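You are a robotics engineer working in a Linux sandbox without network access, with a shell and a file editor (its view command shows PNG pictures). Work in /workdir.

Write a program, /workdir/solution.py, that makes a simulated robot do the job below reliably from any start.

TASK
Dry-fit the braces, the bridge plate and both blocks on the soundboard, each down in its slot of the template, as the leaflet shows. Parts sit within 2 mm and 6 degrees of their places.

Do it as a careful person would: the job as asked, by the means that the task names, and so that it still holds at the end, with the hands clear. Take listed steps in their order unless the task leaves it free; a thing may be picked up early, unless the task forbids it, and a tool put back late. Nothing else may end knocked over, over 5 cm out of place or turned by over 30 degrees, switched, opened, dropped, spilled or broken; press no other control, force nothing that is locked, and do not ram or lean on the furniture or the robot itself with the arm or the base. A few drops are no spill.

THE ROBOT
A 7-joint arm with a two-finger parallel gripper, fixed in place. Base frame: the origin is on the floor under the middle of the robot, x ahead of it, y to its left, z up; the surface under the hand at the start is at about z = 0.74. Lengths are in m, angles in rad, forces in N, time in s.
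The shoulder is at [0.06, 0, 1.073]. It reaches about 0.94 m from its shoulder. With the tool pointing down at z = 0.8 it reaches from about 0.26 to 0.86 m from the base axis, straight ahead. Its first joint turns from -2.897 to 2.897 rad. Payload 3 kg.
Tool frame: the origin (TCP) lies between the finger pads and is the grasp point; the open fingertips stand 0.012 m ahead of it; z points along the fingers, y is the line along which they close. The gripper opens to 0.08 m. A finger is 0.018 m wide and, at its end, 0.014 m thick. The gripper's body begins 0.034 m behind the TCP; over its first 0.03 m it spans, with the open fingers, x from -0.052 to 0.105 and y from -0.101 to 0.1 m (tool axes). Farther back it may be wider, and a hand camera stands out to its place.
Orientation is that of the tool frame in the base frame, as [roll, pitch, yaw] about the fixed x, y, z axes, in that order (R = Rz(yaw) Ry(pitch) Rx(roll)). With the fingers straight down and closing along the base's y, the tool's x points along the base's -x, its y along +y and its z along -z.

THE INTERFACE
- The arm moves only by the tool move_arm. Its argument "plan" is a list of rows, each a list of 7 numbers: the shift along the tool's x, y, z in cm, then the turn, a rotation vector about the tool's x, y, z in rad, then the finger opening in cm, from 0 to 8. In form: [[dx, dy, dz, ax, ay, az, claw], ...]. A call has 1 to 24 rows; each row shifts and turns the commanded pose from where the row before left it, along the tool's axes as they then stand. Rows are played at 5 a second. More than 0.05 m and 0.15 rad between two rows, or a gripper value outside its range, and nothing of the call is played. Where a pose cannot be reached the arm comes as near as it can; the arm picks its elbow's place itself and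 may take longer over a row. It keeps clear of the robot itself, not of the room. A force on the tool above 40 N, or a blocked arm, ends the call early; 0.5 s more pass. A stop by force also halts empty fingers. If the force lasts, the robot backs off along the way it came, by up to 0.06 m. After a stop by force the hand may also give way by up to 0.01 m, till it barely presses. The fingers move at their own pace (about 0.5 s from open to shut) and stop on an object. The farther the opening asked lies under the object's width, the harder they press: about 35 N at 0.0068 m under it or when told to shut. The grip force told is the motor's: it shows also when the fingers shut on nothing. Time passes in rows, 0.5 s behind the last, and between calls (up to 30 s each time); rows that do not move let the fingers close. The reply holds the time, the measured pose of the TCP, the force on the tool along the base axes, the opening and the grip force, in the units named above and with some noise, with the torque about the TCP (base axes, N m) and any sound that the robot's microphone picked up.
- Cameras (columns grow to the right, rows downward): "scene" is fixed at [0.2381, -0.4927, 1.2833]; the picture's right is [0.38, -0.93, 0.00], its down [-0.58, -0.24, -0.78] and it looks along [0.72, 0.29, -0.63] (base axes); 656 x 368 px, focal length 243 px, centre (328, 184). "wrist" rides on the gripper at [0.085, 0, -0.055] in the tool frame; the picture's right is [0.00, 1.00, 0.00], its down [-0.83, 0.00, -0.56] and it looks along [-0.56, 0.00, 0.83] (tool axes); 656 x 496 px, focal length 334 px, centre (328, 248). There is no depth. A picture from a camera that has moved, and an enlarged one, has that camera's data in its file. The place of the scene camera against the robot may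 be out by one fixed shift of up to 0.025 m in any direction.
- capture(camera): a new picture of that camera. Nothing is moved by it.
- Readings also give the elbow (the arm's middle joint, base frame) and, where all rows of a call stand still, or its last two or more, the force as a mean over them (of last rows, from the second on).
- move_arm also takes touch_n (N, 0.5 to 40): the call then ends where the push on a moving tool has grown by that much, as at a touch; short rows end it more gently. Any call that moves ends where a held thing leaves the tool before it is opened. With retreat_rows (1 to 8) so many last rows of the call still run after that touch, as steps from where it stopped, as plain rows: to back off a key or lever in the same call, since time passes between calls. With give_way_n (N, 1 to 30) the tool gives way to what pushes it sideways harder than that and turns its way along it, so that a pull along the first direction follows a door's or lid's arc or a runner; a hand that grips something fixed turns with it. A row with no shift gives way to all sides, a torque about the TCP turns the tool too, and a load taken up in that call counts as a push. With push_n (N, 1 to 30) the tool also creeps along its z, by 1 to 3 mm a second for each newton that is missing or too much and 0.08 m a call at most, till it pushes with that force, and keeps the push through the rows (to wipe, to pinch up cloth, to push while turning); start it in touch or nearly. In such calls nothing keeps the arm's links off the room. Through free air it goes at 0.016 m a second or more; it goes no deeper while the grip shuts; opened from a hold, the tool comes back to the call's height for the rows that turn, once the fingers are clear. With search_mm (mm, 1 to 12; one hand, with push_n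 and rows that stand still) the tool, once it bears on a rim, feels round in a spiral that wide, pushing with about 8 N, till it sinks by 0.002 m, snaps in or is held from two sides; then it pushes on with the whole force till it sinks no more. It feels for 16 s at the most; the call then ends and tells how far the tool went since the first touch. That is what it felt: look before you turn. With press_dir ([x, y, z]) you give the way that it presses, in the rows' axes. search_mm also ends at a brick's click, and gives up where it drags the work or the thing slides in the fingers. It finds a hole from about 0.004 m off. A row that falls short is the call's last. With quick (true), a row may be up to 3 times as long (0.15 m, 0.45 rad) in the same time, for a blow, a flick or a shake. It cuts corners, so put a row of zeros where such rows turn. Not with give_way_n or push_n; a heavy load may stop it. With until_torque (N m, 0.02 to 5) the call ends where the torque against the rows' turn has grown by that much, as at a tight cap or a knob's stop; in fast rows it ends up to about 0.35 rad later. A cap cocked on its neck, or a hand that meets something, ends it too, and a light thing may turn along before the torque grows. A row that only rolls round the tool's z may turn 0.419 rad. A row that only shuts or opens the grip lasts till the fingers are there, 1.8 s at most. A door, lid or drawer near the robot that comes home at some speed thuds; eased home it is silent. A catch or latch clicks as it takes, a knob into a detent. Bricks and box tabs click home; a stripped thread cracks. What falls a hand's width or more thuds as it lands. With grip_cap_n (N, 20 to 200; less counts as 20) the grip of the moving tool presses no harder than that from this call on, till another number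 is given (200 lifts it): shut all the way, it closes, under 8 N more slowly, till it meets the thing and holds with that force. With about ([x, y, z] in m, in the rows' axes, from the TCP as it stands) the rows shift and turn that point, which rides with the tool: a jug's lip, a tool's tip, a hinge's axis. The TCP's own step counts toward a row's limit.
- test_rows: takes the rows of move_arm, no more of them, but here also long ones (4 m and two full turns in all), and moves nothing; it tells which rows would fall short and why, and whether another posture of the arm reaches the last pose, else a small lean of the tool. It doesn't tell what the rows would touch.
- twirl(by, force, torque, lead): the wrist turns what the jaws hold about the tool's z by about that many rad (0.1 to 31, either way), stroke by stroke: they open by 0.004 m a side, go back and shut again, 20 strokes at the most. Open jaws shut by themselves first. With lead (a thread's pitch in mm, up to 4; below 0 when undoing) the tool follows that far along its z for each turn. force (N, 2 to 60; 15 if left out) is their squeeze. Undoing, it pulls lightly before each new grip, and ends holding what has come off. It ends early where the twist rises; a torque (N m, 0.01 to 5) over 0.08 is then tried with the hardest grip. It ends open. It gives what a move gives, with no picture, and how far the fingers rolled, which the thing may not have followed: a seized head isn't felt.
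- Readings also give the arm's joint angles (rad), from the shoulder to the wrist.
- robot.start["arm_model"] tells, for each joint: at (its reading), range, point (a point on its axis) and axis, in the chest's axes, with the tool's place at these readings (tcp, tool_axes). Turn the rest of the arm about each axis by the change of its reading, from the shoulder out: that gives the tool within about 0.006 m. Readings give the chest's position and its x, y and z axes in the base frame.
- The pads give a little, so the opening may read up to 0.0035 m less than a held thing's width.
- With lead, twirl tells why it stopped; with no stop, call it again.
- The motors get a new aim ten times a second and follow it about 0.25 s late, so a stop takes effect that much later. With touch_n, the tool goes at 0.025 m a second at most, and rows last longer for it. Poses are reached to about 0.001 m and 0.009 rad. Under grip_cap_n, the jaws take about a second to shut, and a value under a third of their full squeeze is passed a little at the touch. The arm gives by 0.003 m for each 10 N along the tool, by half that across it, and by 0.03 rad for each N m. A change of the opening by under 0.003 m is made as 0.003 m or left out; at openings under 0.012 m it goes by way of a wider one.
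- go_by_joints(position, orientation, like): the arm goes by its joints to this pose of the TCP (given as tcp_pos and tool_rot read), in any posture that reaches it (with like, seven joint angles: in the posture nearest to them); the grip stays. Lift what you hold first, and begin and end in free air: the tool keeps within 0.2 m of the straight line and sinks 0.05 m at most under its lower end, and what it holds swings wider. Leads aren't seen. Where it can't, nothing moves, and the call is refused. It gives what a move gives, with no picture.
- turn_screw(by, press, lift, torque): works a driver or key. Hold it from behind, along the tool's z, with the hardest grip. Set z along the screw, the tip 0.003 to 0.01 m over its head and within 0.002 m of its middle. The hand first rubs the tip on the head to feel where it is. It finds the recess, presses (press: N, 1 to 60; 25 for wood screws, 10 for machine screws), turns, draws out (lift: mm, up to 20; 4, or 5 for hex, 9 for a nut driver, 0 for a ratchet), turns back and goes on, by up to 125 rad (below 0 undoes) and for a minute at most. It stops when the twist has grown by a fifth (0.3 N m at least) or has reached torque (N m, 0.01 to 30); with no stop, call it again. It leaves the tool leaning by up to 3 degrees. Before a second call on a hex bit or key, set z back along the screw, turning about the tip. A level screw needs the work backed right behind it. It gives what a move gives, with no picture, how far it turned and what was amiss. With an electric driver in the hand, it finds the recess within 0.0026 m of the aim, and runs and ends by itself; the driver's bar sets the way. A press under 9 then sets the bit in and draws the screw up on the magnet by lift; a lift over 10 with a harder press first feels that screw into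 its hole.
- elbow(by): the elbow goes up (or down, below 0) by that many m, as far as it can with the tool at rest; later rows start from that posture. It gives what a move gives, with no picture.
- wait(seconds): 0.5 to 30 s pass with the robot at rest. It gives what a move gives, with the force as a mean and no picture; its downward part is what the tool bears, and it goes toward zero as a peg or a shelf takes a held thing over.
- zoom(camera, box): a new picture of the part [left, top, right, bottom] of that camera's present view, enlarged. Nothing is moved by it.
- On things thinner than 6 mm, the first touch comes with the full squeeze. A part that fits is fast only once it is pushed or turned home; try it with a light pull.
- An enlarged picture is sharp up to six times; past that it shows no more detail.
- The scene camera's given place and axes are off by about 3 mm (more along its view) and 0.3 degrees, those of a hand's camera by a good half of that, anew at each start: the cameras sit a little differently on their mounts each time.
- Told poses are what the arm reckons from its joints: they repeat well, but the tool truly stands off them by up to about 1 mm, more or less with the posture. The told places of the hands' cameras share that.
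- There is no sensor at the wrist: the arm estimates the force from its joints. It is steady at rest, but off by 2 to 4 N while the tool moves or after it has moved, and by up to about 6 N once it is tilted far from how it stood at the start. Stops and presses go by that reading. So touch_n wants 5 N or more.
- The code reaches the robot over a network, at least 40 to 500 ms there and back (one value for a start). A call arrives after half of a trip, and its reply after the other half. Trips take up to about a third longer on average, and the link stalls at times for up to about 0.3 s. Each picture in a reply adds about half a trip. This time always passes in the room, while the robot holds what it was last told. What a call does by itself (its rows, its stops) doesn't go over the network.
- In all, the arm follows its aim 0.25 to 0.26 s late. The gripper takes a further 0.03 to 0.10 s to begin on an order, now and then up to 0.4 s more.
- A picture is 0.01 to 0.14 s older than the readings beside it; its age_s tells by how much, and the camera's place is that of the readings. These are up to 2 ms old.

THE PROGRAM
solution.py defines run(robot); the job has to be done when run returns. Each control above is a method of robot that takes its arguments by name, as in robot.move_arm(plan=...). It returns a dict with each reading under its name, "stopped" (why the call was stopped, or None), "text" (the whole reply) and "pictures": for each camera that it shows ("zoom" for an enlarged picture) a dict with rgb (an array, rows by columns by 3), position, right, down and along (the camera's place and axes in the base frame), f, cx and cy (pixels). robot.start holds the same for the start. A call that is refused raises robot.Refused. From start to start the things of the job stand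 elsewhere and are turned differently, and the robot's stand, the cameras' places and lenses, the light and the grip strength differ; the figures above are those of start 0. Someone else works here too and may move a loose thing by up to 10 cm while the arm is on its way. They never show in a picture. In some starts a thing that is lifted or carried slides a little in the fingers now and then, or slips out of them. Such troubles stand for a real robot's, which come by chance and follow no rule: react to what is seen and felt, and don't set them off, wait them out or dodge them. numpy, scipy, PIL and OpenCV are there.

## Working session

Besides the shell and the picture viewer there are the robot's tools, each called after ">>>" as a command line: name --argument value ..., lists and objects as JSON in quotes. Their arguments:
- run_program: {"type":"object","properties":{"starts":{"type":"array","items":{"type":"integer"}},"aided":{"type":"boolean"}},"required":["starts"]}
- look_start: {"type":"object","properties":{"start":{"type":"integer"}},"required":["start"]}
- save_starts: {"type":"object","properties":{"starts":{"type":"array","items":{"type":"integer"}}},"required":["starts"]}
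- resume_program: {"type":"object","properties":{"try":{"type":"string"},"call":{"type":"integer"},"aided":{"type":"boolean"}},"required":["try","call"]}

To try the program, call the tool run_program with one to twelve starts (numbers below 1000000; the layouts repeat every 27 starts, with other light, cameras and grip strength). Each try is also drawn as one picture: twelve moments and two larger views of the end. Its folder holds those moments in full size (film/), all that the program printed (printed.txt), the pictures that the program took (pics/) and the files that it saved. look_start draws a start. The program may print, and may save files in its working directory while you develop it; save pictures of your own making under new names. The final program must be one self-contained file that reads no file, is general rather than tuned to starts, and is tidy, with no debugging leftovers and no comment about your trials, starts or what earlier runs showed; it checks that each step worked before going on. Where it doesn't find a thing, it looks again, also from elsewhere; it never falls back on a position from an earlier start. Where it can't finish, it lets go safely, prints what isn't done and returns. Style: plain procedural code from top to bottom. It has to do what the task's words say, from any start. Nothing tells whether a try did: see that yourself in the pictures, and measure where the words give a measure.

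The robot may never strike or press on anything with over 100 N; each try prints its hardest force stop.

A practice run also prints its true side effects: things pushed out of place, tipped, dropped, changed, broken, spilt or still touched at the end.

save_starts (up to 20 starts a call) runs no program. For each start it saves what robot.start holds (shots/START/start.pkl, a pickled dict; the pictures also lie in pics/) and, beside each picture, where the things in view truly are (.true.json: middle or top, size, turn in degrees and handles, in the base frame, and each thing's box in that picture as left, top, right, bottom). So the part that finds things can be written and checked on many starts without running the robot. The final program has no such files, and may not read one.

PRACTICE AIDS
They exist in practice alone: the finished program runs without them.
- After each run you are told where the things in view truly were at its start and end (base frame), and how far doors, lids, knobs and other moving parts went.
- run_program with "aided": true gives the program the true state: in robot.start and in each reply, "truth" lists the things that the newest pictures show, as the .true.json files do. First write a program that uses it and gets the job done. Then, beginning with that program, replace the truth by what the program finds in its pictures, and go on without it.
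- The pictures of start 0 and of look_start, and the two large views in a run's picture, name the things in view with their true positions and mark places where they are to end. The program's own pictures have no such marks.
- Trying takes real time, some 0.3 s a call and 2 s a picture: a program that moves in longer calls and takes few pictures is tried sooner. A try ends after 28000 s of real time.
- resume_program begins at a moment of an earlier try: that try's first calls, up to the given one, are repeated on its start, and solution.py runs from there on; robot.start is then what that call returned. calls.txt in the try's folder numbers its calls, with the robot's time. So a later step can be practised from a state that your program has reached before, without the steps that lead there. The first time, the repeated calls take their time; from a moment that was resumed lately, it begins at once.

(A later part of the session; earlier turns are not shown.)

```bash
cd /workdir; cat src/d_parts.py src/e_move.py
```

```text
# ---------------------------------------------------------------- finding the parts

@dataclass(eq=False)
class Part:
    kind: str
    pose: np.ndarray
    slot: tuple = None      # the slot that it sits in
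    seen: object = None     # the last picture that showed it
    stray: bool = False     # whether it rests on anything else than the flat bench


def body(part):
    return apply(part.pose, corners(part.kind))


def underside(part):
    """The way that a lying part's underside faces."""
    return -(part.pose @ lying_frame(part.kind))[:3, 2]


def outline_points(pic, kind, pose):
    """Points along a part's outline in the picture and the outline's directions, in the part's frame."""
    shape = corners(kind)
    pixels = project(pic, apply(pose, shape))
    hull = cv2.convexHull(pixels.astype(np.float32), returnPoints=False).ravel()
    points, directions = [], []
    for a, b in zip(hull, np.roll(hull, -1)):
        edge = shape[b] - shape[a]
        count = int(min(np.linalg.norm(pixels[b] - pixels[a]) / 2.5, np.linalg.norm(edge) / MM, 40) + 0.7)
        points += [shape[a] + (k + 0.5) / count * edge for k in range(count)]
        directions += [edge / np.linalg.norm(edge)] * count
    return np.reshape(points, (-1, 3)), np.reshape(directions, (-1, 3))


def wood_edges(pic, points, directions, reach):
    """Where the wood ends across these outline points: the normals, the offsets, and whether it ends there at all."""
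    normals, offsets, (inside, _, outside) = search_across(pic, pic.chroma, points, directions, reach, 1)
    # Colour bleeds into shadows, so the edge is set where the wood's share of the light is half.
    at = project(pic, points)[:, None] + (offsets[:, None] + np.arange(-3, 3.1, 0.5))[..., None] * normals[:, None]
    wood = (sample(pic.chroma, at) - outside[:, None]) * sample(pic.light, at)
    offsets += np.clip(wood / np.maximum(wood[:, :1], 1), 0, 1).sum(1) / 2 - 3.25
    return normals, offsets, (inside - outside > 0.04) & (inside > 0.08)


def fit_part(pic, kind, pose, hidden, spread, reaches, lowest=-1):
    """Fit a part's outline, from a lowest height up, to the edges of the wood's colour.

    Gives the pose, the share of the outline that is in view, and the share of that which agrees.
    """
    clear = cv2.erode((pic.free & ~hidden).astype(np.float32), np.ones((3, 3)), borderValue=0)
    share = [0.0]

    def measure(now, reach):
        points, directions = outline_points(pic, kind, now)
        view = points[:, 2] > lowest
        if view.any():
            view &= sample(clear, project(pic, apply(now, points))) > 0.99
        if not view.any():
            return points[view], None, None, view[view]
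        share[0] = view.mean()
        return points[view], *wood_edges(pic, apply(now, points[view]), directions[view] @ now[:3, :3].T, reach)

    pose, miss = fit_pose(pic, pose, spread, reaches, measure)
    allowed = 1.2 + 0.4 * MM * pic.f / np.linalg.norm(pose[:3, 3] - pic.camera[:3, 3])
    return pose, share[0], (miss < allowed).mean() if len(miss) else 0.0


def wood_patches(job, pic, hidden, red, level, strength, join):
    """The patches of red or of pale wood as they lie on a level, seen from above.

    Gives the patches as masks of a grid, the grid's cells that are in view and its corner.
    """
    r, g, b = cv2.split(cv2.GaussianBlur(pic.rgb, (0, 0), 1))
    hue = (r - g) / np.maximum(r - b, 1)
    low, high = (0.56, 0.88) if red else (0.2, 0.56)
    rows, columns = np.indices(hidden.shape)
    rays = np.dstack([columns - pic.centre[0], rows - pic.centre[1], 0 * rows + pic.f]) @ pic.camera[:3, :3].T
    steep = rays[..., 2] < -0.5 * np.linalg.norm(rays, axis=2)
    corner, cells = apply(job.board, (0, 0, level)) - (0.38, 0.55, 0), (int(0.72 / CELL), int(1.15 / CELL))
    seen = from_above(pic, pic.free & steep & ~hidden, corner, cells, CELL) > 0.99
    wood = seen & (from_above(pic, (pic.chroma > strength) & (hue > low) & (hue < high), corner, cells, CELL) > 0.5)
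    count, labels = cv2.connectedComponents(cv2.dilate(np.uint8(wood), np.ones((join, join))))
    large = np.flatnonzero(np.bincount(labels[wood], minlength=count) > 80)
    return [wood & (labels == label) for label in large], seen, corner


def patch_middle(patch, corner):
    return corner + CELL * np.r_[np.argwhere(patch).mean(0)[::-1], 0]


def best_matches(pic, patch, seen, corner, kinds, plate_lift, least_length):
    """The kinds and poses whose outlines cover most of a patch of wood and least else, seen from above."""
    cells = np.argwhere(patch)[:, ::-1]
    low, high = np.maximum(cells.min(0) - 25, 0), cells.max(0) + 26
    window = np.s_[low[1]:high[1], low[0]:high[0]]
    worth = np.where(patch[window], 1, -1.0 * seen[window]).astype(np.float32)
    middle = patch_middle(patch, corner)
    best = {}
    for kind in kinds:
        length, shape, plate = SIZES[kind][0] * MM, corners(kind), kind == "bridge plate"
        foot = corner[2] + plate_lift * plate
        waist = foot + SIZES[kind][2] * MM / 2
        for yaw in np.arange(0, 2 * np.pi if plate or ON_SIDE in kind else np.pi, 5 * MM / length):
            if np.ptp(cells @ [np.cos(yaw), np.sin(yaw)]) * CELL < least_length * length:
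                continue
            pose = frame((*cast(pic, middle, waist)[:2], foot), (0, 0, yaw))
            outline = cast(pic, apply(pose, shape), corner[2])[:, :2]
            width, height = np.int32(np.ptp(outline, axis=0) / CELL) + 1
            if height > worth.shape[0] or width > worth.shape[1]:
                continue
            mask = paint(np.zeros((height, width), np.float32), [(outline - outline.min(0)) / CELL])
            _, score, _, at = cv2.minMaxLoc(cv2.matchTemplate(worth, mask, cv2.TM_CCORR))
            key = kind, ON_SIDE in kind and yaw >= np.pi
            if score > max(best.get(key, [0])[0], 0.3 * mask.sum()):
                shift = corner[:2] + (low + at) * CELL - outline.min(0)
                pose[:2, 3] = cast(pic, middle + (*shift, 0), waist)[:2]
                best[key] = (score, kind, pose)
    ranked = sorted(best.values(), key=lambda b: -b[0])
    return [b[1:] for b in ranked if b[0] > 0.75 * ranked[0][0]]


def end_signs(pic, kind, pose, hidden):
    """For both ends of a part: 1 if the wood ends there, -1 if it doesn't, 0 if that can't be seen."""
    length, _, height = np.array(SIZES[kind]) * MM
    side = 10 * MM * (kind == "bridge plate")
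    spots = np.array([[(end * (length / 2 + past), side, min(height, 4 * MM)) for past in (-6 * MM, 6 * MM)]
                      for end in (-1, 1)])
    pixels = project(pic, apply(pose, spots))
    seen = sample(pic.free & ~hidden, pixels).min(1) > 0.99
    inside, beyond = sample(pic.chroma, pixels).T
    beyond *= ~(sample(cover(pic, [apply(pose, corners(kind))], 2), pixels[:, 1]) > 0)
    return seen * np.where(inside > beyond + 0.04, 1, -1)


def explained(job, pic, *more):
    """The pixels of the known parts, of the leaflet, of the plate's rest and of some more bodies."""
    bodies = [body(p) for p in job.parts if p is not job.held] + [apply(job.board, span_corners(LEAFLET_PLACE))]
    if job.riser is not None:
        bodies.append(apply(job.riser, span_corners(RISER_SPAN)))
    return cover(pic, bodies + list(more), 2)


def near_side(job, pose):
    return (inverse(job.board) @ pose)[0, 3] < FAR_SIDE


def find_new_parts(job, pic):
    """Explain the wood on the bench that no known part accounts for."""
    hidden = explained(job, pic, apply(job.board, span_corners(BOARD_SPAN)))
    for kinds in (RED_WOOD, PALE_WOOD):
        patches, seen, corner = wood_patches(job, pic, hidden, kinds is RED_WOOD, -BOARD, 0.09, 3)
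        for patch in patches:
            for _ in range(4):
                lift = RISER * (job.riser is None)
                guesses = best_matches(pic, patch, seen, corner, kinds, lift, 0.75) if patch.sum() > 80 else []
                if not guesses:
                    break
                fits = [(kind, *fit_part(pic, kind, pose, hidden, RESTING, [6 * MM, 4 * MM, 2 * MM, 2 * MM]))
                        for kind, pose in guesses]
                kind, pose, share, agree = max(fits, key=lambda f: f[3] + 0.1 * (f is fits[0]))
                outline = cover(pic, [apply(pose, corners(kind))], 2)
                patch &= from_above(pic, outline, corner, seen.shape[::-1], CELL) == 0
                whole = share > 0.8 if "block" in kind else end_signs(pic, kind, pose, hidden).min() > 0
                if whole and share > 0.6 and agree > 0.7 and near_side(job, pose):
                    job.parts.append(Part(kind, pose, seen=pic))
                    hidden |= outline


def past_board(job, point):
    """How far a point lies outside of the board's edge, seen from above."""
    low, high = np.array(BOARD_SPAN).T * MM
    return (abs(apply(inverse(job.board), point) - (low + high) / 2) - (high - low) / 2)[:2].max()


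def stray_patches(job, pic, kind, near):
    """The unexplained patches of a part's colour, the nearest first. One at the board's edge may lie on either level."""
    red, found = kind in RED_WOOD, []
    for level in (-BOARD, TEMPLATE):
        patches, seen, corner = wood_patches(job, pic, explained(job, pic), red, level, 0.2 if red else 0.14, 15)
        found += [(patch_middle(p, corner), p, seen, corner) for p in patches
                  if np.sign(level) * past_board(job, patch_middle(p, corner)) < 15 * MM]
    return sorted(found, key=lambda f: np.linalg.norm(f[0][:2] - near[:2]))


def fit_stray(job, pic, kind, near):
    """The part of this kind next to a place, however it lies, and how well its outline agrees."""
    best, plate, hidden = (None, 0), kind == "bridge plate", explained(job, pic)
    kinds = [kind] + [kind + ON_SIDE] * (not plate) + [kind + ON_END] * ("block" in kind)
    nearest = stray_patches(job, pic, kind, near)[:2]
    for patch in [found[1:] for found in nearest if np.linalg.norm(found[0] - nearest[0][0]) < 50 * MM]:
        for lift in (0, RISER) if plate and job.riser is None else (0,):
            for guess, pose in best_matches(pic, *patch, kinds, lift, 0.5):
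                for spread, doubt in ((RESTING, 0), (FALLEN, 0.15)):
                    fit, share, agree = fit_part(pic, guess, pose, hidden, spread, [8 * MM, 4 * MM, 2 * MM, MM])
                    fit[2, 3] += max(0, pose[2, 3] - apply(fit, corners(guess))[:, 2].min())
                    debug("  stray", guess, lift, inverse(job.board) @ fit, share, agree)
                    if share > 0.4 and agree - doubt > best[1] and near_side(job, fit):
                        clear = spread is RESTING and agree > 0.75 and fit[2, 3] < job.board[2, 3]
                        best = (Part(guess, fit, seen=pic, stray=not clear), agree - doubt)
    return best


def update_parts(job, pic):
    """Check the loose parts that a picture shows well, forget those that are gone and add new ones."""
    for part in [p for p in job.parts if not (p.slot or p.stray)]:
        ray = part.pose[:3, 3] - pic.camera[:3, 3]
        if ray @ ray > -SEEN_WELL * ray[2] or apply(inverse(pic.camera), body(part))[:, 2].min() < 15 * MM:
            continue
        others = [body(p) for p in job.parts if p is not part]
        hidden = cover(pic, [apply(job.board, span_corners(BOARD_SPAN))] + others, 2)
        pose, share, agree = fit_part(pic, part.kind, part.pose, hidden, RESTING, [4 * MM, 2 * MM, 1.5 * MM])
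        if share < 0.35:
            continue
        if agree < 0.55 or ("block" not in part.kind and end_signs(pic, part.kind, pose, hidden).min() < 0):
            job.parts.remove(part)
        elif agree > 0.7:
            part.pose, part.seen = pose, pic
    find_new_parts(job, pic)


def notch_side(pic, part):
    """A cross brace's kind and the end (1 or -1) that its notch lies toward, or None if that isn't clear."""
    _, width, height = np.array(SIZES[part.kind]) * MM
    near = np.sign(apply(inverse(part.pose), pic.camera[:3, 3])[1]) * width / 2
    colour, left = pic.rgb[..., 0] - pic.rgb[..., 2], {}
    for kind, y, z in (("lower cross brace", -near, 0.72 * height), ("upper cross brace", near, 0.25 * height)):
        for end in (1, -1):
            spots = [(end * NOTCH_AT + x * MM, y, z) for x in (-1.5, 0, 1.5, -14, -10, 10, 14)]
            values = sample(colour, project(pic, apply(part.pose, spots)))
            left[kind, end] = values[:3].mean() / max(np.median(values[3:]), 1)
    first, second = sorted(left, key=left.get)[:2]
    return first if left[first] < 0.55 and left[second] > left[first] + 0.25 else None


# ---------------------------------------------------------------- room for the hand

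def box(pose, span):
    """A box as its middle's pose and its half sizes."""
    span = np.array(span) * MM
    return pose @ frame(span.mean(1)), (span[:, 1] - span[:, 0]) / 2


def part_box(kind, pose):
    length, width, height = SIZES[kind]
    return box(pose, [(-length / 2, length / 2), (-width / 2, width / 2), (0, height)])


def hand_boxes(opening):
    half = opening / MM / 2
    fingers = [[(-x, x), sorted((side * (half + inner), side * (half + outer))), heights]
               for x, inner, outer, heights in FINGER_SPANS for side in (-1, 1)]
    return [box(np.eye(4), span) for span in fingers + HAND_SPANS]


def fixed_boxes(job):
    leaflet = job.board @ frame((LEAFLET_FOOT, 0, -BOARD), (0, LEAFLET_LEAN, 0))
    bench = [(-900, 500), (-1200, 700), (-90, -BOARD / MM)]
    boxes = [box(job.board, span) for span in [bench, BOARD_SPAN] + FURNITURE] + [box(leaflet, LEAFLET_SPAN)]
    return boxes if job.riser is None else boxes + [box(job.riser, RISER_SPAN)]


def obstacles(job, but):
    """The boxes of the bench, the other fixed things, and all parts but one."""
    return fixed_boxes(job) + [part_box(p.kind, p.pose) for p in job.parts if p is not but]


def gaps(tools, riders, boxes):
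    """The gap between each of some boxes and those that ride on the tool, for each tool pose."""
    mine = (np.array(tools)[:, None] @ np.array([b[0] for b in riders]))[:, :, None]
    relative = inverse(np.array([b[0] for b in boxes])) @ mine
    turn, shift = relative[..., :3, :3], relative[..., :3, 3]
    own, other = np.array([b[1] for b in riders])[:, None], np.array([b[1] for b in boxes])
    base, columns = np.eye(3), np.moveaxis(turn, -1, 0)
    widest = np.full(shift.shape[:-1], -np.inf)
    for axis in [*base, *columns, *(np.cross(b, c) for b in base for c in columns)]:
        axis = np.broadcast_to(axis, shift.shape)
        norm = np.linalg.norm(axis, axis=-1)
        room = (abs((axis * shift).sum(-1)) - (abs(axis) * other).sum(-1)
                - (abs(np.einsum("...i,...ij->...j", axis, turn)) * own).sum(-1))
        widest = np.maximum(widest, np.where(norm > 0.05, room / np.maximum(norm, 0.05), -np.inf))
    return widest.min(1)


def reach_left(job, stance):
    """How much farther the arm could stretch there; -1 if its wrist or its last joint can't take that stance."""
    x, y, z = apply(inverse(tool_pose(stance)), job.shoulder)
    aside, back = np.hypot(x, y) - WRIST_ASIDE, -z - WRIST_BACK
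    span = np.hypot(aside, back)
    if not 0.25 < span < ARM_REACH:
        return -1
    bend = np.arctan2(aside, back) - np.arccos((FOREARM ** 2 + span ** 2 - UPPER_ARM ** 2) / (2 * FOREARM * span))
    facing = stance[3] - np.arctan2(stance[1], stance[0] - job.shoulder[0])
    twist = facing + wrap(np.arctan2(y, x) - facing)
    return ARM_REACH - span if bend > LEAST_BEND and TWIST_RANGE[0] < twist < TWIST_RANGE[1] else -1


def in_reach(job, stance):
    return reach_left(job, stance) > 0


# ---------------------------------------------------------------- moving

def note(job, reply):
    job.tool = frame(reply["tcp_pos"], Rotation.from_euler("xyz", reply["tool_rot"]).as_rotvec())
    job.opening, job.joints, job.time = reply["opening"], reply["joint angles"], reply["t"]


def take_stand(job):
    """Count further moves from where the hand is now."""
    job.aim, job.stance = job.tool, stance_of(job.tool)


def between(start, waypoints, step, turn_step):
    """Stances along straight lines through the waypoints."""
    stances = []
    for goal in waypoints:
        count = max(1, np.linalg.norm(goal[:3] - start[:3]) / step, np.linalg.norm(goal[3:] - start[3:]) / turn_step)
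        stances.extend(np.linspace(start, goal, int(np.ceil(count - 1e-6)) + 1)[1:])
        start = goal
    return stances


def lag(job, pose):
    """The shift and the turn by which the hand misses a pose; None if it hasn't got there at all."""
    miss = inverse(pose) @ job.tool
    shift, turn = miss[:3, 3], Rotation.from_matrix(miss[:3, :3]).as_rotvec()
    return np.array([shift, turn]) if np.linalg.norm(shift) < 6 * MM and np.linalg.norm(turn) < 0.05 else None


def move(job, waypoints, step=35 * MM, **options):
    """Move through the waypoints. Tells whether the hand got to the end without a stop."""
    stances = between(job.stance, waypoints, step, 0.13)
    for first in range(0, len(stances), 24):
        poses = [job.aim] + [tool_pose(s) for s in stances[first:first + 24]]
        shifts = [inverse(a) @ b for a, b in zip(poses, poses[1:])]
        rows = [[*map(float, s[:3, 3] * 100), *map(float, Rotation.from_matrix(s[:3, :3]).as_rotvec()), job.claw * 100]
                for s in shifts]
        reply = job.robot.move_arm(plan=rows, **options)
        note(job, reply)
        if not reply["stopped"] and lag(job, poses[-1]) is None:
            note(job, job.robot.wait(seconds=1))
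        if reply["stopped"] or lag(job, poses[-1]) is None:
            take_stand(job)
            return False
        # The rows are relative, so the aim is kept from drifting away from the readings.
        job.aim, job.stance = poses[-1] @ frame(*0.2 * lag(job, poses[-1])), stances[first:first + 24][-1]
    return True


def raised(stance, by):
    return stance + (0, 0, by, 0, 0)


def set_claw(job, opening):
    job.claw = float(opening)
    return move(job, [job.stance])


def highest(job, stance, level):
    """The stance raised as near to a level as the arm reaches."""
    lifted = (raised(stance, by) for by in np.linspace(level - stance[2], 0, 10))
    return next((s for s in lifted if in_reach(job, s)), stance)


def clearance(job, stances):
    """How near the hand and what it holds come to anything in these stances."""
    riders = hand_boxes(max(job.opening, job.claw))
    if job.held:
        riders.append(part_box(job.held.kind, job.grip))
    return gaps([tool_pose(s) for s in stances], riders, obstacles(job, job.held)).min()


def find_way(job, goal):
    """Waypoints up, across and down to a stance, as low as is clear for the hand and what it holds, or None.

    Where the straight way won't do, the hand makes its turn nearer to the robot.
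    """
    best, most_room = None, min(0, clearance(job, [raised(job.stance, 0.1)]) - 2 * MM)
    for rise, (radius, leaning) in product((0, 15, 30, 50, 80, 120, 170), [(None, 1), *product((0.68, 0.58), (0, 1))]):
        level = max(job.stance[2], goal[2]) + rise * MM
        way = [highest(job, end, level) for end in (job.stance, goal)]
        if radius:
            middle = (job.stance + goal)[:2]
            way[1:1] = [np.r_[middle * radius / np.linalg.norm(middle), level, end[3], leaning * end[4]] for end in way]
        stances = between(way[0], way[1:], 20 * MM, 0.1)
        if all(in_reach(job, s) for s in stances[2:]) and (room := clearance(job, stances)) > most_room + MM:
            best, most_room = way + [goal], room
        if most_room > 10 * MM:
            break
    return best


def pace(job):
    """The length of a row in free air. Blocks are tall and go slowly, so that they land upright if they fall."""
    return (18 if job.held and "block" in job.held.kind else 35) * MM


def travel(job, goal):
    way = find_way(job, goal)
    return way is not None and move(job, way, pace(job))


def straighten_arm(job):
    """The elbow wanders sideways from move to move: bring it back up before a joint comes to its end."""
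    if abs(job.joints[2]) < 0.8 and abs(job.joints[4]) < 1.6 and job.joints[5] > 0.1:
        return
    if not travel(job, HOME):
        move(job, [raised(job.stance, HOME[2] - job.stance[2]), HOME])
    if np.linalg.norm(job.tool[:3, 3] - HOME[:3]) < 0.07:
        try:
            note(job, job.robot.go_by_joints(position=HOME[:3].tolist(), orientation=[np.pi, 0, np.pi], like=HOME_POSTURE))
        except job.robot.Refused:
            return
        take_stand(job)


def view_stance(point, distance, yaw, tilt):
    """The stance from which the camera looks at a point, along a heading and tilted up from straight down."""
    stance = np.r_[0, 0, 0, yaw, tilt - CAMERA_TILT]
    along = np.array([np.sin(tilt) * np.cos(yaw), np.sin(tilt) * np.sin(yaw), -np.cos(tilt)])
    stance[:3] = point - distance * along - apply(tool_pose(stance), CAMERA_AT)
    return stance_of(tool_pose(stance))


def look_at(job, point, distance, yaw, tilt):
    """A picture of a point, taken from as near to the wanted view as the arm reaches."""
    job.claw = 0.08
    straighten_arm(job)
    for turn, extra in product((0, 0.5, -0.5, 1, -1, 2, -2), (0, 0.2, 0.4, 0.6)):
        stance = view_stance(point, distance, yaw + turn, tilt + extra)
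        way = in_reach(job, stance) and clearance(job, [stance]) > 12 * MM and find_way(job, stance)
        if way:
            move(job, way)
            break
    return snap(job)
```

```bash
cd /workdir; cat src/f_cal.py src/g_plan.py
```

```text
# ---------------------------------------------------------------- getting ready

def find_board(job):
    """Find the template: in the first picture, or else from high above other places."""
    pic = develop(job, job.robot.start["pictures"]["wrist"])
    for y in (0, -0.25, 0.25, None):
        board, score = match_soundboard(pic, np.array([0.6, 0, 0.74 + BOARD]), 0.35, np.arange(60) * 6 * DEG, 6 * MM)
        board, score = match_soundboard(pic, board[:3, 3], 0.02, heading(board) + np.arange(-5, 6) * DEG, 2 * MM)
        board, count = fit_template(pic, board, ~pic.free, [5 * MM] * 3 + [0.005, 0.005, 0.02], [3 * MM, 2 * MM, MM, MM])
        if score > 0.6 and count > 300:
            job.board = frame(board[:3, 3], (0, 0, heading(board)))
            return True
        if y is not None:
            move(job, [view_stance(np.array([0.6, y, 0.74]), 0.4, 0, 0.4)])
            pic = snap(job)
    return False


def calibrate(job):
    """Feel the template's height, then find the camera's mounting error and the light's colour."""
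    spot = np.r_[apply(job.board, (0, 35 * MM, TEMPLATE + TIP)), heading(job.board), 0]
    straighten_arm(job)
    job.claw = 0
    if not (travel(job, raised(spot, 30 * MM)) and move(job, [raised(spot, 10 * MM)], 5 * MM, touch_n=6)):
        return False
    if move(job, [raised(spot, -12 * MM)], MM, touch_n=5):
        return False
    note(job, job.robot.wait(seconds=0.5))
    job.board[2, 3] = job.tool[2, 3] - TIP - TEMPLATE
    move(job, [raised(job.stance, 40 * MM)])

    views, bench = [], []
    around = np.array([(x, y, -BOARD) for x in np.arange(-0.35, 0.15, 0.01) for y in np.arange(-0.5, 0.5, 0.01)
                       if x < -0.19 or abs(y) > 0.28])
    for yaw in (90, 0, -90):
        pic = look_at(job, job.board[:3, 3], 0.2, heading(job.board) + yaw * DEG, CAMERA_TILT)
        board, count = fit_template(pic, job.board, ~pic.free, [5 * MM] * 3 + [0.01] * 3, [4 * MM, 3 * MM, 2 * MM, MM, MM])
        if count > 300:
            views.append((pic.told, inverse(pic.camera) @ board))
        pixels = project(pic, apply(job.board, around))
        bench.extend(sample(pic.rgb, pixels)[sample(pic.free, pixels) > 0.99])
    if len(views) < 2:
        return False
    marks = np.array([(x, y, 0) for x in (-0.06, 0.06) for y in (-0.06, 0.06)])

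    def misfit(x):
        places = apply(job.board @ frame((*x[6:8], 0), (0, 0, x[8])), marks)
        errors = [apply(told @ frame(x[:3], x[3:6]) @ seen, marks) - places for told, seen in views]
        return np.r_[np.ravel(errors) / (0.5 * MM), x[:3] / (3 * MM), x[3:6] / 0.004]

    x = least_squares(misfit, np.zeros(9)).x
    job.mount, job.board = frame(x[:3], x[3:6]), job.board @ frame((*x[6:8], 0), (0, 0, x[8]))
    job.white = np.float32(1 / np.median(bench / (np.mean(bench, 1, keepdims=True) + 1e-3), 0))
    return True


def new_job(robot):
    job = SimpleNamespace(robot=robot, mount=np.eye(4), white=np.ones(3, np.float32), parts=[], held=None, grip=None,
                          board=None, riser=None, claw=0.08, width=0, waiting=[], failed=[], lost_at=[],
                          stood_at=np.zeros(3))
    note(job, robot.start)
    take_stand(job)
    job.shoulder = np.add(robot.start["chest position"], robot.start["arm_model"]["point"][1])
    return job


# ---------------------------------------------------------------- choosing grasps

def grasp(part, hold, squeezed, width, opening, fits, cost):
    """A way to grip a part.

    Once gripped, the part has the pose squeezed, and hold is the tool's pose in that frame. fits tells whether
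    the part can go into its slot like that; serves lists the grasps that this one makes room for.
    """
    return SimpleNamespace(part=part, kind=part.kind, hold=hold, squeezed=squeezed, stance=stance_of(squeezed @ hold),
                           width=width * MM, opening=opening * MM, fits=fits, cost=cost, goal=None, serves=[])


def tip_heights(part, on_rest, tight, lean, skew, endways):
    """How far over a part's underside the lowest point of the fingertips may be, in mm."""
    height, steep = SIZES[part.kind][2], abs(lean) < 0.2
    if part.kind == "bridge plate":
        heights = [-0.3] * int(steep) + [-3, -6, -9] * on_rest
        return [tips for tips in heights if not skew or tips + 18 * abs(np.sin(lean)) < 1.5]
    if part.kind.endswith("block"):
        return [height - 28] + [height - 17] * (tight and not steep) if abs(skew) < 0.5 else []
    if endways:
        return [] if skew else [max(1.5, height - 28)]
    if part.stray or LYING in part.kind or not steep:
        return [max(2, height - 28)]
    return [4.8] + [height - 7] * (tight and height > 12)


def breadth(part, fingers):
    """How far apart, in mm, fingers about a level frame have to be to pass a part."""
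    outline = np.pad(footprint(part.kind), ((0, 0), (0, 1)))
    x, y, _ = apply(inverse(fingers) @ part.pose, np.linspace(outline, np.roll(outline, -1, 0), 100)).T / MM
    return round(2 * abs(y[abs(x) < 10]).max(), 1)


def grasps(part, on_rest, spare):
    """The ways to grip a part with so many mm to spare between the fingers. A skew grip turns it as it closes."""
    length, width, _ = SIZES[part.kind]
    block, plate, ready = "block" in part.kind, part.kind == "bridge plate", not part.stray and LYING not in part.kind
    most = 48 if plate else 19 if block else length / 2 - 0.7 * min(45, 0.255 * length)
    offsets = np.linspace(-most, most, 5 if block else 2 * int(min(most / 3, 12)) + 1)
    places = [(s, 0, yaw, width) for s in offsets for yaw in (0, 180)]
    if length < 70:
        places += [(0, aside, yaw, length) for aside in [0] + [-10, -8, -4, 4, 8, 10] * (not block) for yaw in (90, -90)]
    skews = np.array((0, -10, 10, -20, 20, -30, 30) if plate else (0, -20, 20, -40, 40) if length < 70 else (0,)) * DEG
    for (s, aside, yaw, held), skew in product(places, skews):
        # A finger that meets one of the plate's slanted ends would drive it away.
        if plate and abs(s) + 0.3 * abs(skew) / DEG > most + 0.1:
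            continue
        # On its rest the plate has to turn about a point near its middle, or it would tip off.
        pivot, endways = 0.3 * s if on_rest else s, held != width
        squeezed = part.pose @ frame((pivot * MM, 0, 0), (0, 0, skew)) @ frame((-pivot * MM, 0, 0))
        opening = breadth(part, squeezed @ frame((s * MM, 0, 0), (0, 0, yaw * DEG))) + spare
        for lean in LEANS:
            for tips in tip_heights(part, on_rest, spare < 8, lean, skew, endways):
                point = np.array([s, aside, tips + 9 * abs(np.sin(lean))]) * MM
                hold = tool_pose(np.r_[point, yaw * DEG, lean]) @ frame((0, 0, -TIP))
                fits = ready and abs(lean) < 0.2 and (block or not endways) and not (plate and (skew or tips < -1))
                cost = abs(lean) / 0.15 + abs(skew) / 0.08 + abs(s) / (0.25 * length) + 2 * endways + min(tips, 0) / 6
                yield grasp(part, hold, squeezed, held, opening, fits, cost + abs(aside) / 2 + 8 - spare)


def righting_grasps(part, spare):
    """The ways to grip a short fallen part at a slant, so that the hand can give it a quarter turn toward upright.

    Down at the bench the hand can't make the whole quarter turn: a brace tips the rest of the way by itself.
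    """
    length, width, height = SIZES[part.kind]
    for lean in (45, 40) * (LYING in part.kind and length < 70):
        if "block" in part.kind:
            x, y, _ = lying_frame(part.kind)[2, :3] * max(16.5 - height / 2, height / 2 - 13.5)
            hold = tool_pose(np.r_[x * MM, y * MM, (max(length, width) - 10) * MM, np.arctan2(-y, -x), lean * DEG])
            squeezed, held = part.pose @ lying_frame(part.kind), min(length, width)
        else:
            hold = fingertip_pose((0, 0, 0), -90 * DEG, (69 - lean) * DEG)
            picking = fingertip_pose((0, (width / 2 - 6) * MM, 0.3 * MM), -90 * DEG, -lean * DEG)
            squeezed, held = part.pose @ picking @ inverse(hold), length
        option = grasp(part, hold, squeezed, held, held + 2 * spare, False, -lean / 5 - spare)
        option.kind = family(part.kind)
        yield option


def hand_gaps(job, stances, opening, part):
    """How near the hand comes to the fixed things and to each other part, in each stance."""
    tools, riders = [tool_pose(s) for s in stances], hand_boxes(opening)
    bench, board, *others = fixed_boxes(job)
    x, _, thickness, heights = FINGER_SPANS[0]
    swept_tips = box(np.eye(4), [(-x, x), np.array([-1, 1]) * (opening / MM / 2 + thickness), heights])
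    fixed = gaps(tools, riders[2:], [bench, board] + others).min(1)
    beside_board = body(part)[:, 2].min() < job.board[2, 3] - 5 * MM
    fixed = np.minimum(fixed, gaps(tools, [swept_tips], others + [board] * bool(beside_board)).min(1))
    near = [p for p in job.parts if p is not part and np.linalg.norm(p.pose[:2, 3] - part.pose[:2, 3]) < 0.35]
    return fixed, gaps(tools, riders, [part_box(p.kind, p.pose) for p in near] + [bench])[:, :-1], near


def squeeze_cost(gap):
    return np.where(gap > 1.5 * MM, np.maximum(0, 7 * MM - gap) / MM, np.inf)


def pick_options(job, part):
    """All grasps of a part that the arm reaches, with their costs and the parts that are in their way."""
    on_rest = job.riser is None and bool(part.pose[2, 3] - job.board[2, 3] + BOARD > RISER - 2 * MM) and not part.stray
    found = []
    for spare in (8, 4.5):
        options = [o for o in (*grasps(part, on_rest, spare), *righting_grasps(part, spare))
                   if o.opening <= 0.08 and in_reach(job, o.stance) and in_reach(job, raised(o.stance, HOVER))]
        for opening in {o.opening for o in options}:
            group = [o for o in options if o.opening == opening]
            fixed, loose, near = hand_gaps(job, [o.stance for o in group], opening, part)
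            for option, to_fixed, to_loose in zip(group, fixed, loose):
                option.blockers = [p for p, gap in zip(near, to_loose) if gap <= 1.5 * MM]
                option.cost += squeeze_cost(min([to_fixed, *to_loose[to_loose > 1.5 * MM]]))
                option.cost += max(0, 4 - reach_left(job, option.stance) / (3 * MM))
                option.cost += 4 * sum(np.allclose(option.stance, s, 0, 0.012) for s in job.failed)
        found += [o for o in options if np.isfinite(o.cost)]
        if any(o.cost < 4 and not o.blockers for o in found):
            break
    return sorted(found, key=lambda o: o.cost)


def slot_goals(job, slot):
    """The poses that a slot's part may end in."""
    pose = job.board @ slot_pose(slot)
    one_way = slot[0] == "bridge plate" or "cross" in slot[0]
    return [pose] if one_way else [pose, pose @ frame(turn=(0, 0, np.pi))]


def plan_fitting(job, options, slot):
    """Give each grasp the goal to which it can take its part straight away, if any, and add the cost of that."""
    extra = np.full(len(options), np.inf)
    for goal in slot_goals(job, slot):
        stances = [stance_of(goal @ option.hold) for option in options]
        usable = [i for i, stance in enumerate(stances) if options[i].fits and in_reach(job, stance)
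                  and apply(inverse(options[i].hold), corners(slot[0]))[:, 0].max() < IN_VIEW]
        for width in {options[i].width for i in usable}:
            group = [i for i in usable if options[i].width == width][:80]
            ghost = Part(slot[0], goal)
            fixed, loose, _ = hand_gaps(job, [stances[i] for i in group], width + 6 * MM, ghost)
            for i, gap in zip(group, np.column_stack([fixed, loose]).min(1)):
                cost = squeeze_cost(gap + MM) + abs(stances[i][3] - options[i].stance[3]) / 3
                if cost < extra[i]:
                    extra[i], options[i].goal = cost, goal
    for option, cost in zip(options, extra):
        option.cost += cost if option.goal is not None else 30 if slot[0] == "bridge plate" else 12


def on_free_bench(job, points):
    """Whether points lie over the stretch of the bench where parts may be set down."""
    low, high = np.array(PARKING).T * MM
    places = apply(inverse(job.board), points)[..., :2]
    return np.all((places > low) & (places < high))


def parking_places(job, part, hold, opening):
    """Free places on the bench for a part that is held like this, the best first.

    At a good place the part can be gripped anew from either end, and it is in the way of no waiting grasp.
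    """
    length, _, height = np.array(SIZES[part.kind]) * MM
    others = obstacles(job, part)[1:]
    others += [(tool_pose(o.stance) @ pose, half) for o in job.waiting for pose, half in hand_boxes(o.opening)]
    low, high = np.array(PARKING).T * MM
    places = np.array([job.board @ frame((x, y, -BOARD), (0, 0, turn * DEG)) for turn in range(0, 360, 45)
                       for x in np.arange(low[0], high[0], 0.03) for y in np.arange(low[1], high[1], 0.04)])
    room = gaps(places, [part_box(part.kind, np.eye(4))], others).min(1)
    ends = [(-length / 2, 0, 0), (length / 2, 0, 0)]
    usable = np.array([free > 15 * MM and 0.5 < np.hypot(*p[:2, 3]) < 0.79 and on_free_bench(job, apply(p, ends))
                       and in_reach(job, stance_of(p @ hold)) for p, free in zip(places, room)])
    turned = np.array([stance_of(p @ hold)[3] for p in places]) - stance_of(part.pose @ hold)[3]
    away = np.linalg.norm(places[:, :2, 3] - part.pose[:2, 3], axis=1)
    score = np.minimum(room, 0.04 + height) - 0.03 * away - 0.004 * abs(turned) - ~usable
    best = np.argsort(-score)[:400]
    places, score, usable = places[best], score[best], usable[best]
    usable &= gaps(places @ hold, hand_boxes(opening), others).min(1) > 10 * MM
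    regrips = [o.squeezed @ o.hold for o in righting_grasps(Part(part.kind, np.eye(4)), 0)] or [
        tool_pose((x, 0, max(height - 16 * MM, 14 * MM), yaw, 0)) for x, yaw in ((-length / 4, 0), (length / 4, np.pi))]
    for regrip in regrips:
        tools = places @ regrip
        clear = gaps(tools, hand_boxes(opening), others).min(1) > 5 * MM
        score += 0.03 * (clear & [in_reach(job, stance_of(tool)) for tool in tools])
    return [places[i] for i in np.argsort(-score) if usable[i]][:12]
```

```bash
cd /workdir; cat src/h_hand.py
```

```text
# ---------------------------------------------------------------- picking and placing

def holding(job):
    return -4 * MM < job.opening - job.width < 3 * MM


def touch_down(job, stance, past):
    """Go down to a stance and a little past it, till something is touched, and ease off."""
    move(job, [raised(stance, -past)], MM, touch_n=8)
    move(job, [raised(stance, job.tool[2, 3] - stance[2] + MM)])


def pick(job, option):
    """Go down from above a part, grip it and lift it."""
    part, stance = option.part, option.stance
    job.claw, job.width, job.waiting = float(option.opening), option.width, option.serves
    if move(job, [raised(stance, 20 * MM)], 10 * MM, touch_n=8):
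        move(job, [stance], 2 * MM, touch_n=8)
    if job.tool[2, 3] < stance[2] + 3 * MM:
        if not set_claw(job, 0):
            set_claw(job, 0)        # fingertips that catch on the bench halt the fingers
        if not option.fits and option.width / 2 < job.opening < option.opening - 4 * MM:
            job.width = job.opening
        if holding(job):
            if part.kind == "bridge plate" and job.riser is None and not part.stray:
                job.riser = part.pose
            part.kind, part.pose = option.kind, option.squeezed
            job.held, job.grip = part, inverse(job.tool) @ part.pose
            return move(job, [raised(stance, 25 * MM)], 8 * MM) and holding(job)
    return False


def let_go(job):
    """Open the fingers a little and rise straight up."""
    if job.held:
        job.held.pose = job.tool @ job.grip
    job.held = None
    set_claw(job, min(0.08, max(job.width, job.opening) + 6 * MM))
    move(job, [raised(job.stance, 45 * MM)], 10 * MM)


def locate_held(job, pic):
    """Measure how the part lies in the fingers. Tells whether it still lies as it was gripped."""
    kind, expected = job.held.kind, job.tool @ job.grip
    hidden = cover(pic, [body(p) for p in job.parts if p is not job.held], 1)
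    pose, _, agree = fit_part(pic, kind, expected, hidden, IN_HAND, [4 * MM, 2 * MM, MM, MM])
    debug("held", inverse(expected) @ pose, _, agree, end_signs(pic, kind, pose, hidden))
    job.grip = inverse(job.tool) @ pose
    ends = "block" in kind or end_signs(pic, kind, pose, hidden).min() >= 0
    return agree > 0.7 and ends and np.linalg.norm(pose[:3, 3] - expected[:3, 3]) < 3 * MM


def seen_board(job, pic):
    """The board's pose as this picture shows it, if it shows enough of the template's lines."""
    bodies = [apply(job.tool @ job.grip, corners(p.kind)) if p is job.held else body(p) for p in job.parts]
    hidden = cover(pic, bodies, 1)
    board, count = fit_template(pic, job.board, hidden, [MM] * 3 + [0.002] * 3, [2.5 * MM, 1.5 * MM, MM])
    debug("board", inverse(job.board) @ board, count)
    return board if count >= 35 else job.board


def feel_in(job, stance, slack=0.2 * MM):
    """If the hand stands higher than a stance, press lightly and feel round till the part has dropped into its slot."""
    for enough in (slack, 1.6 * MM):
        if job.tool[2, 3] - stance[2] > enough and job.opening > 3 * MM:
            reply = job.robot.move_arm(plan=[[0] * 7] * 3, push_n=12, search_mm=3)
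            if not reply["stopped"]:
                # The arm is still sprung against the slot; a stop at a touch takes that off.
                reply = job.robot.move_arm(plan=[[0, 0, 0.1, 0, 0, 0, 0]] * 8, touch_n=2)
            note(job, reply)
            take_stand(job)
            debug("feel", (job.tool[:3, 3] - stance[:3]).round(4) / MM)


def insert(job, option):
    """Bring the held part over its slot, aim it by sight, lower it into the slot and let go.

    The plate is no thicker than the template: the fingertips stop on that, and the plate drops the rest.
    """
    part, in_board = option.part, inverse(job.board) @ option.goal
    plate = part.kind == "bridge plate"
    for allowed in (5.5 * MM if plate else 2.5 * MM, 6.5 * MM):
        if not (travel(job, raised(stance_of(option.goal @ inverse(job.grip)), 19 * MM)) and holding(job)):
            return False
        pic = snap(job)
        if not locate_held(job, pic):
            return False
        goal = seen_board(job, pic) @ in_board
        stance = stance_of(goal @ inverse(job.grip))
        move(job, [raised(stance, 16 * MM)], 1.5 * MM)
        touch_down(job, stance, 2 * MM)
        debug("down", inverse(goal) @ job.tool @ job.grip)
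        if not plate:
            feel_in(job, stance, (1.2 if "block" in part.kind else 0.2) * MM)
        if job.tool[2, 3] - stance[2] < allowed and holding(job):
            let_go(job)
            part.pose = option.goal
            return True
    return False


def park(job):
    """Set the held part down on a free place of the bench."""
    part, hold = job.held, inverse(job.grip)
    for place in parking_places(job, part, hold, job.width + 8 * MM):
        stance = stance_of(place @ hold)
        way = find_way(job, raised(stance, 15 * MM))
        if way:
            if not (holding(job) and move(job, way, pace(job)) and holding(job)):
                return False
            touch_down(job, stance, 10 * MM)
            held = holding(job)
            let_go(job)
            part.pose, part.stray = place, False
            return held
    return False


def give_up_hold(job):
    """Free the hand after a failed step: whatever it still holds is first lowered till it rests."""
    if job.held and job.opening > 3 * MM and not park(job) and job.held and job.opening > 3 * MM:
        touch_down(job, job.stance, job.stance[2] - job.board[2, 3] + BOARD)
    let_go(job)


def sits_in_slot(job, pic, part):
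    """Whether a picture shows a part down in its slot; None if it shows too little of it.

    The measure is finer where the picture also shows the template's lines.
    """
    board = seen_board(job, pic)
    goal = board @ inverse(job.board) @ part.pose
    hidden = cover(pic, [body(p) for p in job.parts if p is not part], 1)
    pose, share, agree = fit_part(pic, part.kind, goal, hidden, RESTING, [6 * MM, 4 * MM, 2 * MM, MM], 2.5 * MM)
    off = np.linalg.norm(apply(pose, corners(part.kind)) - apply(goal, corners(part.kind)), axis=1).max()
    allowed = (2.6 if board is job.board or "block" in part.kind else 1.45) * MM
    debug("seated", part, inverse(goal) @ pose, off / MM, share, agree)
    return None if share < 0.3 else bool(agree > 0.85 and off < allowed and abs(heading(inverse(goal) @ pose)) < 2 * DEG)


def side_view(job, part, tilt=40, turn=0):
    """A picture of a part from across its length."""
    length, _, height = np.array(SIZES[part.kind]) * MM
    across = wrap(2 * heading(part.pose) + 100 * DEG) / 2 + 40 * DEG
    return look_at(job, apply(part.pose, (0, 0, height / 2)), 0.15 + 0.25 * length + height, across + turn, tilt * DEG)


def settle(job, part, slot):
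    """If a part lies at its slot, see whether it is down in it. The plate is pressed home if it isn't."""
    pose, kind = part.pose, part.kind
    for goal in slot_goals(job, slot) * (kind in (slot[0], family(slot[0]))):
        apart = min(np.abs(apply(pose @ frame(turn=(0, 0, turn)), corners(kind)) - apply(goal, corners(kind))).max()
                    for turn in (0, np.pi)[:1 + (kind != "bridge plate")])
        if apart < 6 * MM:
            part.kind, part.pose = slot[0], goal
            if kind == "bridge plate":
                stance = fingertip_stance(apply(goal, (0, 0, TEMPLATE)), heading(goal) + 90 * DEG, 0)
                if press(job, part, stance, []):
                    feel_in(job, stance)
                    move(job, [raised(job.stance, 45 * MM)], 10 * MM)
            if sits_in_slot(job, side_view(job, part), part):
                part.slot, part.stray = slot, False
                return True
            part.kind, part.pose = kind, pose
            break
    return False


# ---------------------------------------------------------------- shifting what can't be gripped

def fingertip_stance(point, yaw, lean):
    return stance_of(fingertip_pose(point, yaw, lean))


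def tips_have_room(job, part, stance, shifts):
    """Whether the hand, with shut fingers at a part, has room in a stance and for some shifts from there."""
    stances = [stance] + [stance + np.r_[shift, 0, 0] for shift in shifts]
    if not all(in_reach(job, s) for s in stances):
        return False
    fixed, loose, _ = hand_gaps(job, stances, 0, part)
    return min(fixed.min(), loose.min(initial=1)) > 1.2 * MM


def set_tips(job, part, stance, shifts):
    """Bring the shut fingertips over a stance, if they have room for their work there."""
    if not tips_have_room(job, part, stance, shifts):
        return False
    job.claw = 0
    return travel(job, raised(stance, 18 * MM))


def press(job, part, stance, shifts):
    """Set the shut fingertips on a part. Tells whether they touch it."""
    return set_tips(job, part, stance, shifts) and not move(job, [raised(stance, -10 * MM)], MM, touch_n=6)


def stroke(job, part, stance, shifts):
    """Press the shut fingertips on a part and draw them along. Tells whether that was done."""
    if not press(job, part, stance, shifts):
        return False
    pressed = raised(stance, job.tool[2, 3] - stance[2] - MM)
    move(job, [pressed] + [pressed + np.r_[shift, 0, 0] for shift in shifts], 4 * MM, touch_n=25)
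    move(job, [raised(job.stance, 45 * MM)], 10 * MM)
    return True


def roll_up(job, part):
    """Try to stand a lying brace up: press on it near its underside and roll it over that edge."""
    _, width, height = np.array(SIZES[part.kind]) * MM
    moved = frame(part.pose[:3, 1] * 20 * MM) @ part.pose
    if gaps([moved], [part_box(part.kind, np.eye(4))], obstacles(job, part)[1:]).min() < 5 * MM:
        return False
    point, shifts = apply(part.pose, (0, width / 2 - 0.4 * height, height)), height * ROLL_PATH @ part.pose[:3, :3].T
    return any(stroke(job, part, fingertip_stance(point, heading(part.pose) + way * 90 * DEG, way * 10 * DEG), shifts)
               for way in (1, -1))


def shove(job, part, shift):
    """Push a low part along at its foot, with the shut fingers behind it. Tells whether that was done."""
    way, middle = shift / np.linalg.norm(shift), part.pose[:3, 3]
    behind = middle + way * (((body(part) - middle) @ way).min() - 4 * MM) + (0, 0, 1.5 * MM)
    for aside, (turn, half) in product((0, 8, -8, 10.5, -10.5), ((0, 9), (180, 9), (90, 13), (-90, 13))):
        point = behind + (aside * np.cross((0, 0, 1), way) - half * way) * MM
        stance = fingertip_stance(point, np.arctan2(way[1], way[0]) + turn * DEG, 0)
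        if set_tips(job, part, stance, [shift / 2, shift]) and move(job, [stance], 2 * MM, touch_n=8):
            move(job, [stance + np.r_[shift + 4 * MM * way, 0, 0]], 4 * MM, touch_n=12)
            back = job.stance - np.r_[4 * MM * way, 0, 0]
            move(job, [back, raised(back, 45 * MM)], 10 * MM)
            return True
    return False


def helpful_shifts(job, part, ways):
    """The shifts in these directions from a part's length that take it to where it can be gripped, the shortest first."""
    own, others = [part_box(part.kind, np.eye(4))], obstacles(job, part)[1:]
    allowed = np.minimum(gaps([part.pose], own, others)[0] - 0.5 * MM, 3 * MM)
    for distance, way in product((25, 50, 100, 150, 220), ways):
        shift = apply(frame(turn=(0, 0, heading(part.pose) + way * DEG)), (distance * MM, 0, 0))
        path = [frame(share * shift) @ part.pose for share in np.linspace(0.1, 1, 10)]
        if (on_free_bench(job, path[-1][:3, 3]) and np.all(gaps(path, own, others) > allowed)
                and any(o.blockers in ([], [part]) for o in pick_options(job, Part(part.kind, path[-1])))):
            yield shift


def shift_clear(job, part):
    """Push a part to where it can be gripped, or else draw it there: not sideways at first, as a brace tips over then."""
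    length, _, height = np.array(SIZES[part.kind]) * MM
    if height < 16 * MM and any(shove(job, part, shift) for shift in helpful_shifts(job, part, (90, -90, 0, 180))):
        return True
    stances = [fingertip_stance(apply(part.pose, (x * length, y * MM, height)), heading(part.pose) + yaw * DEG, lean * DEG)
               for y, lean, x, yaw in product((0, 8, -8, 10, -10), (0, 15, -15), (0, 0.2, -0.2), range(0, 360, 45))]
    stances = [s for s in stances if tips_have_room(job, part, s, [])][:40]
    return bool(stances) and any(stroke(job, part, stance, [shift / 2, shift])
                                 for ways in ((0, 180, 25, -25, 155, -155), (90, -90))
                                 for shift in helpful_shifts(job, part, ways) for stance in stances)
```

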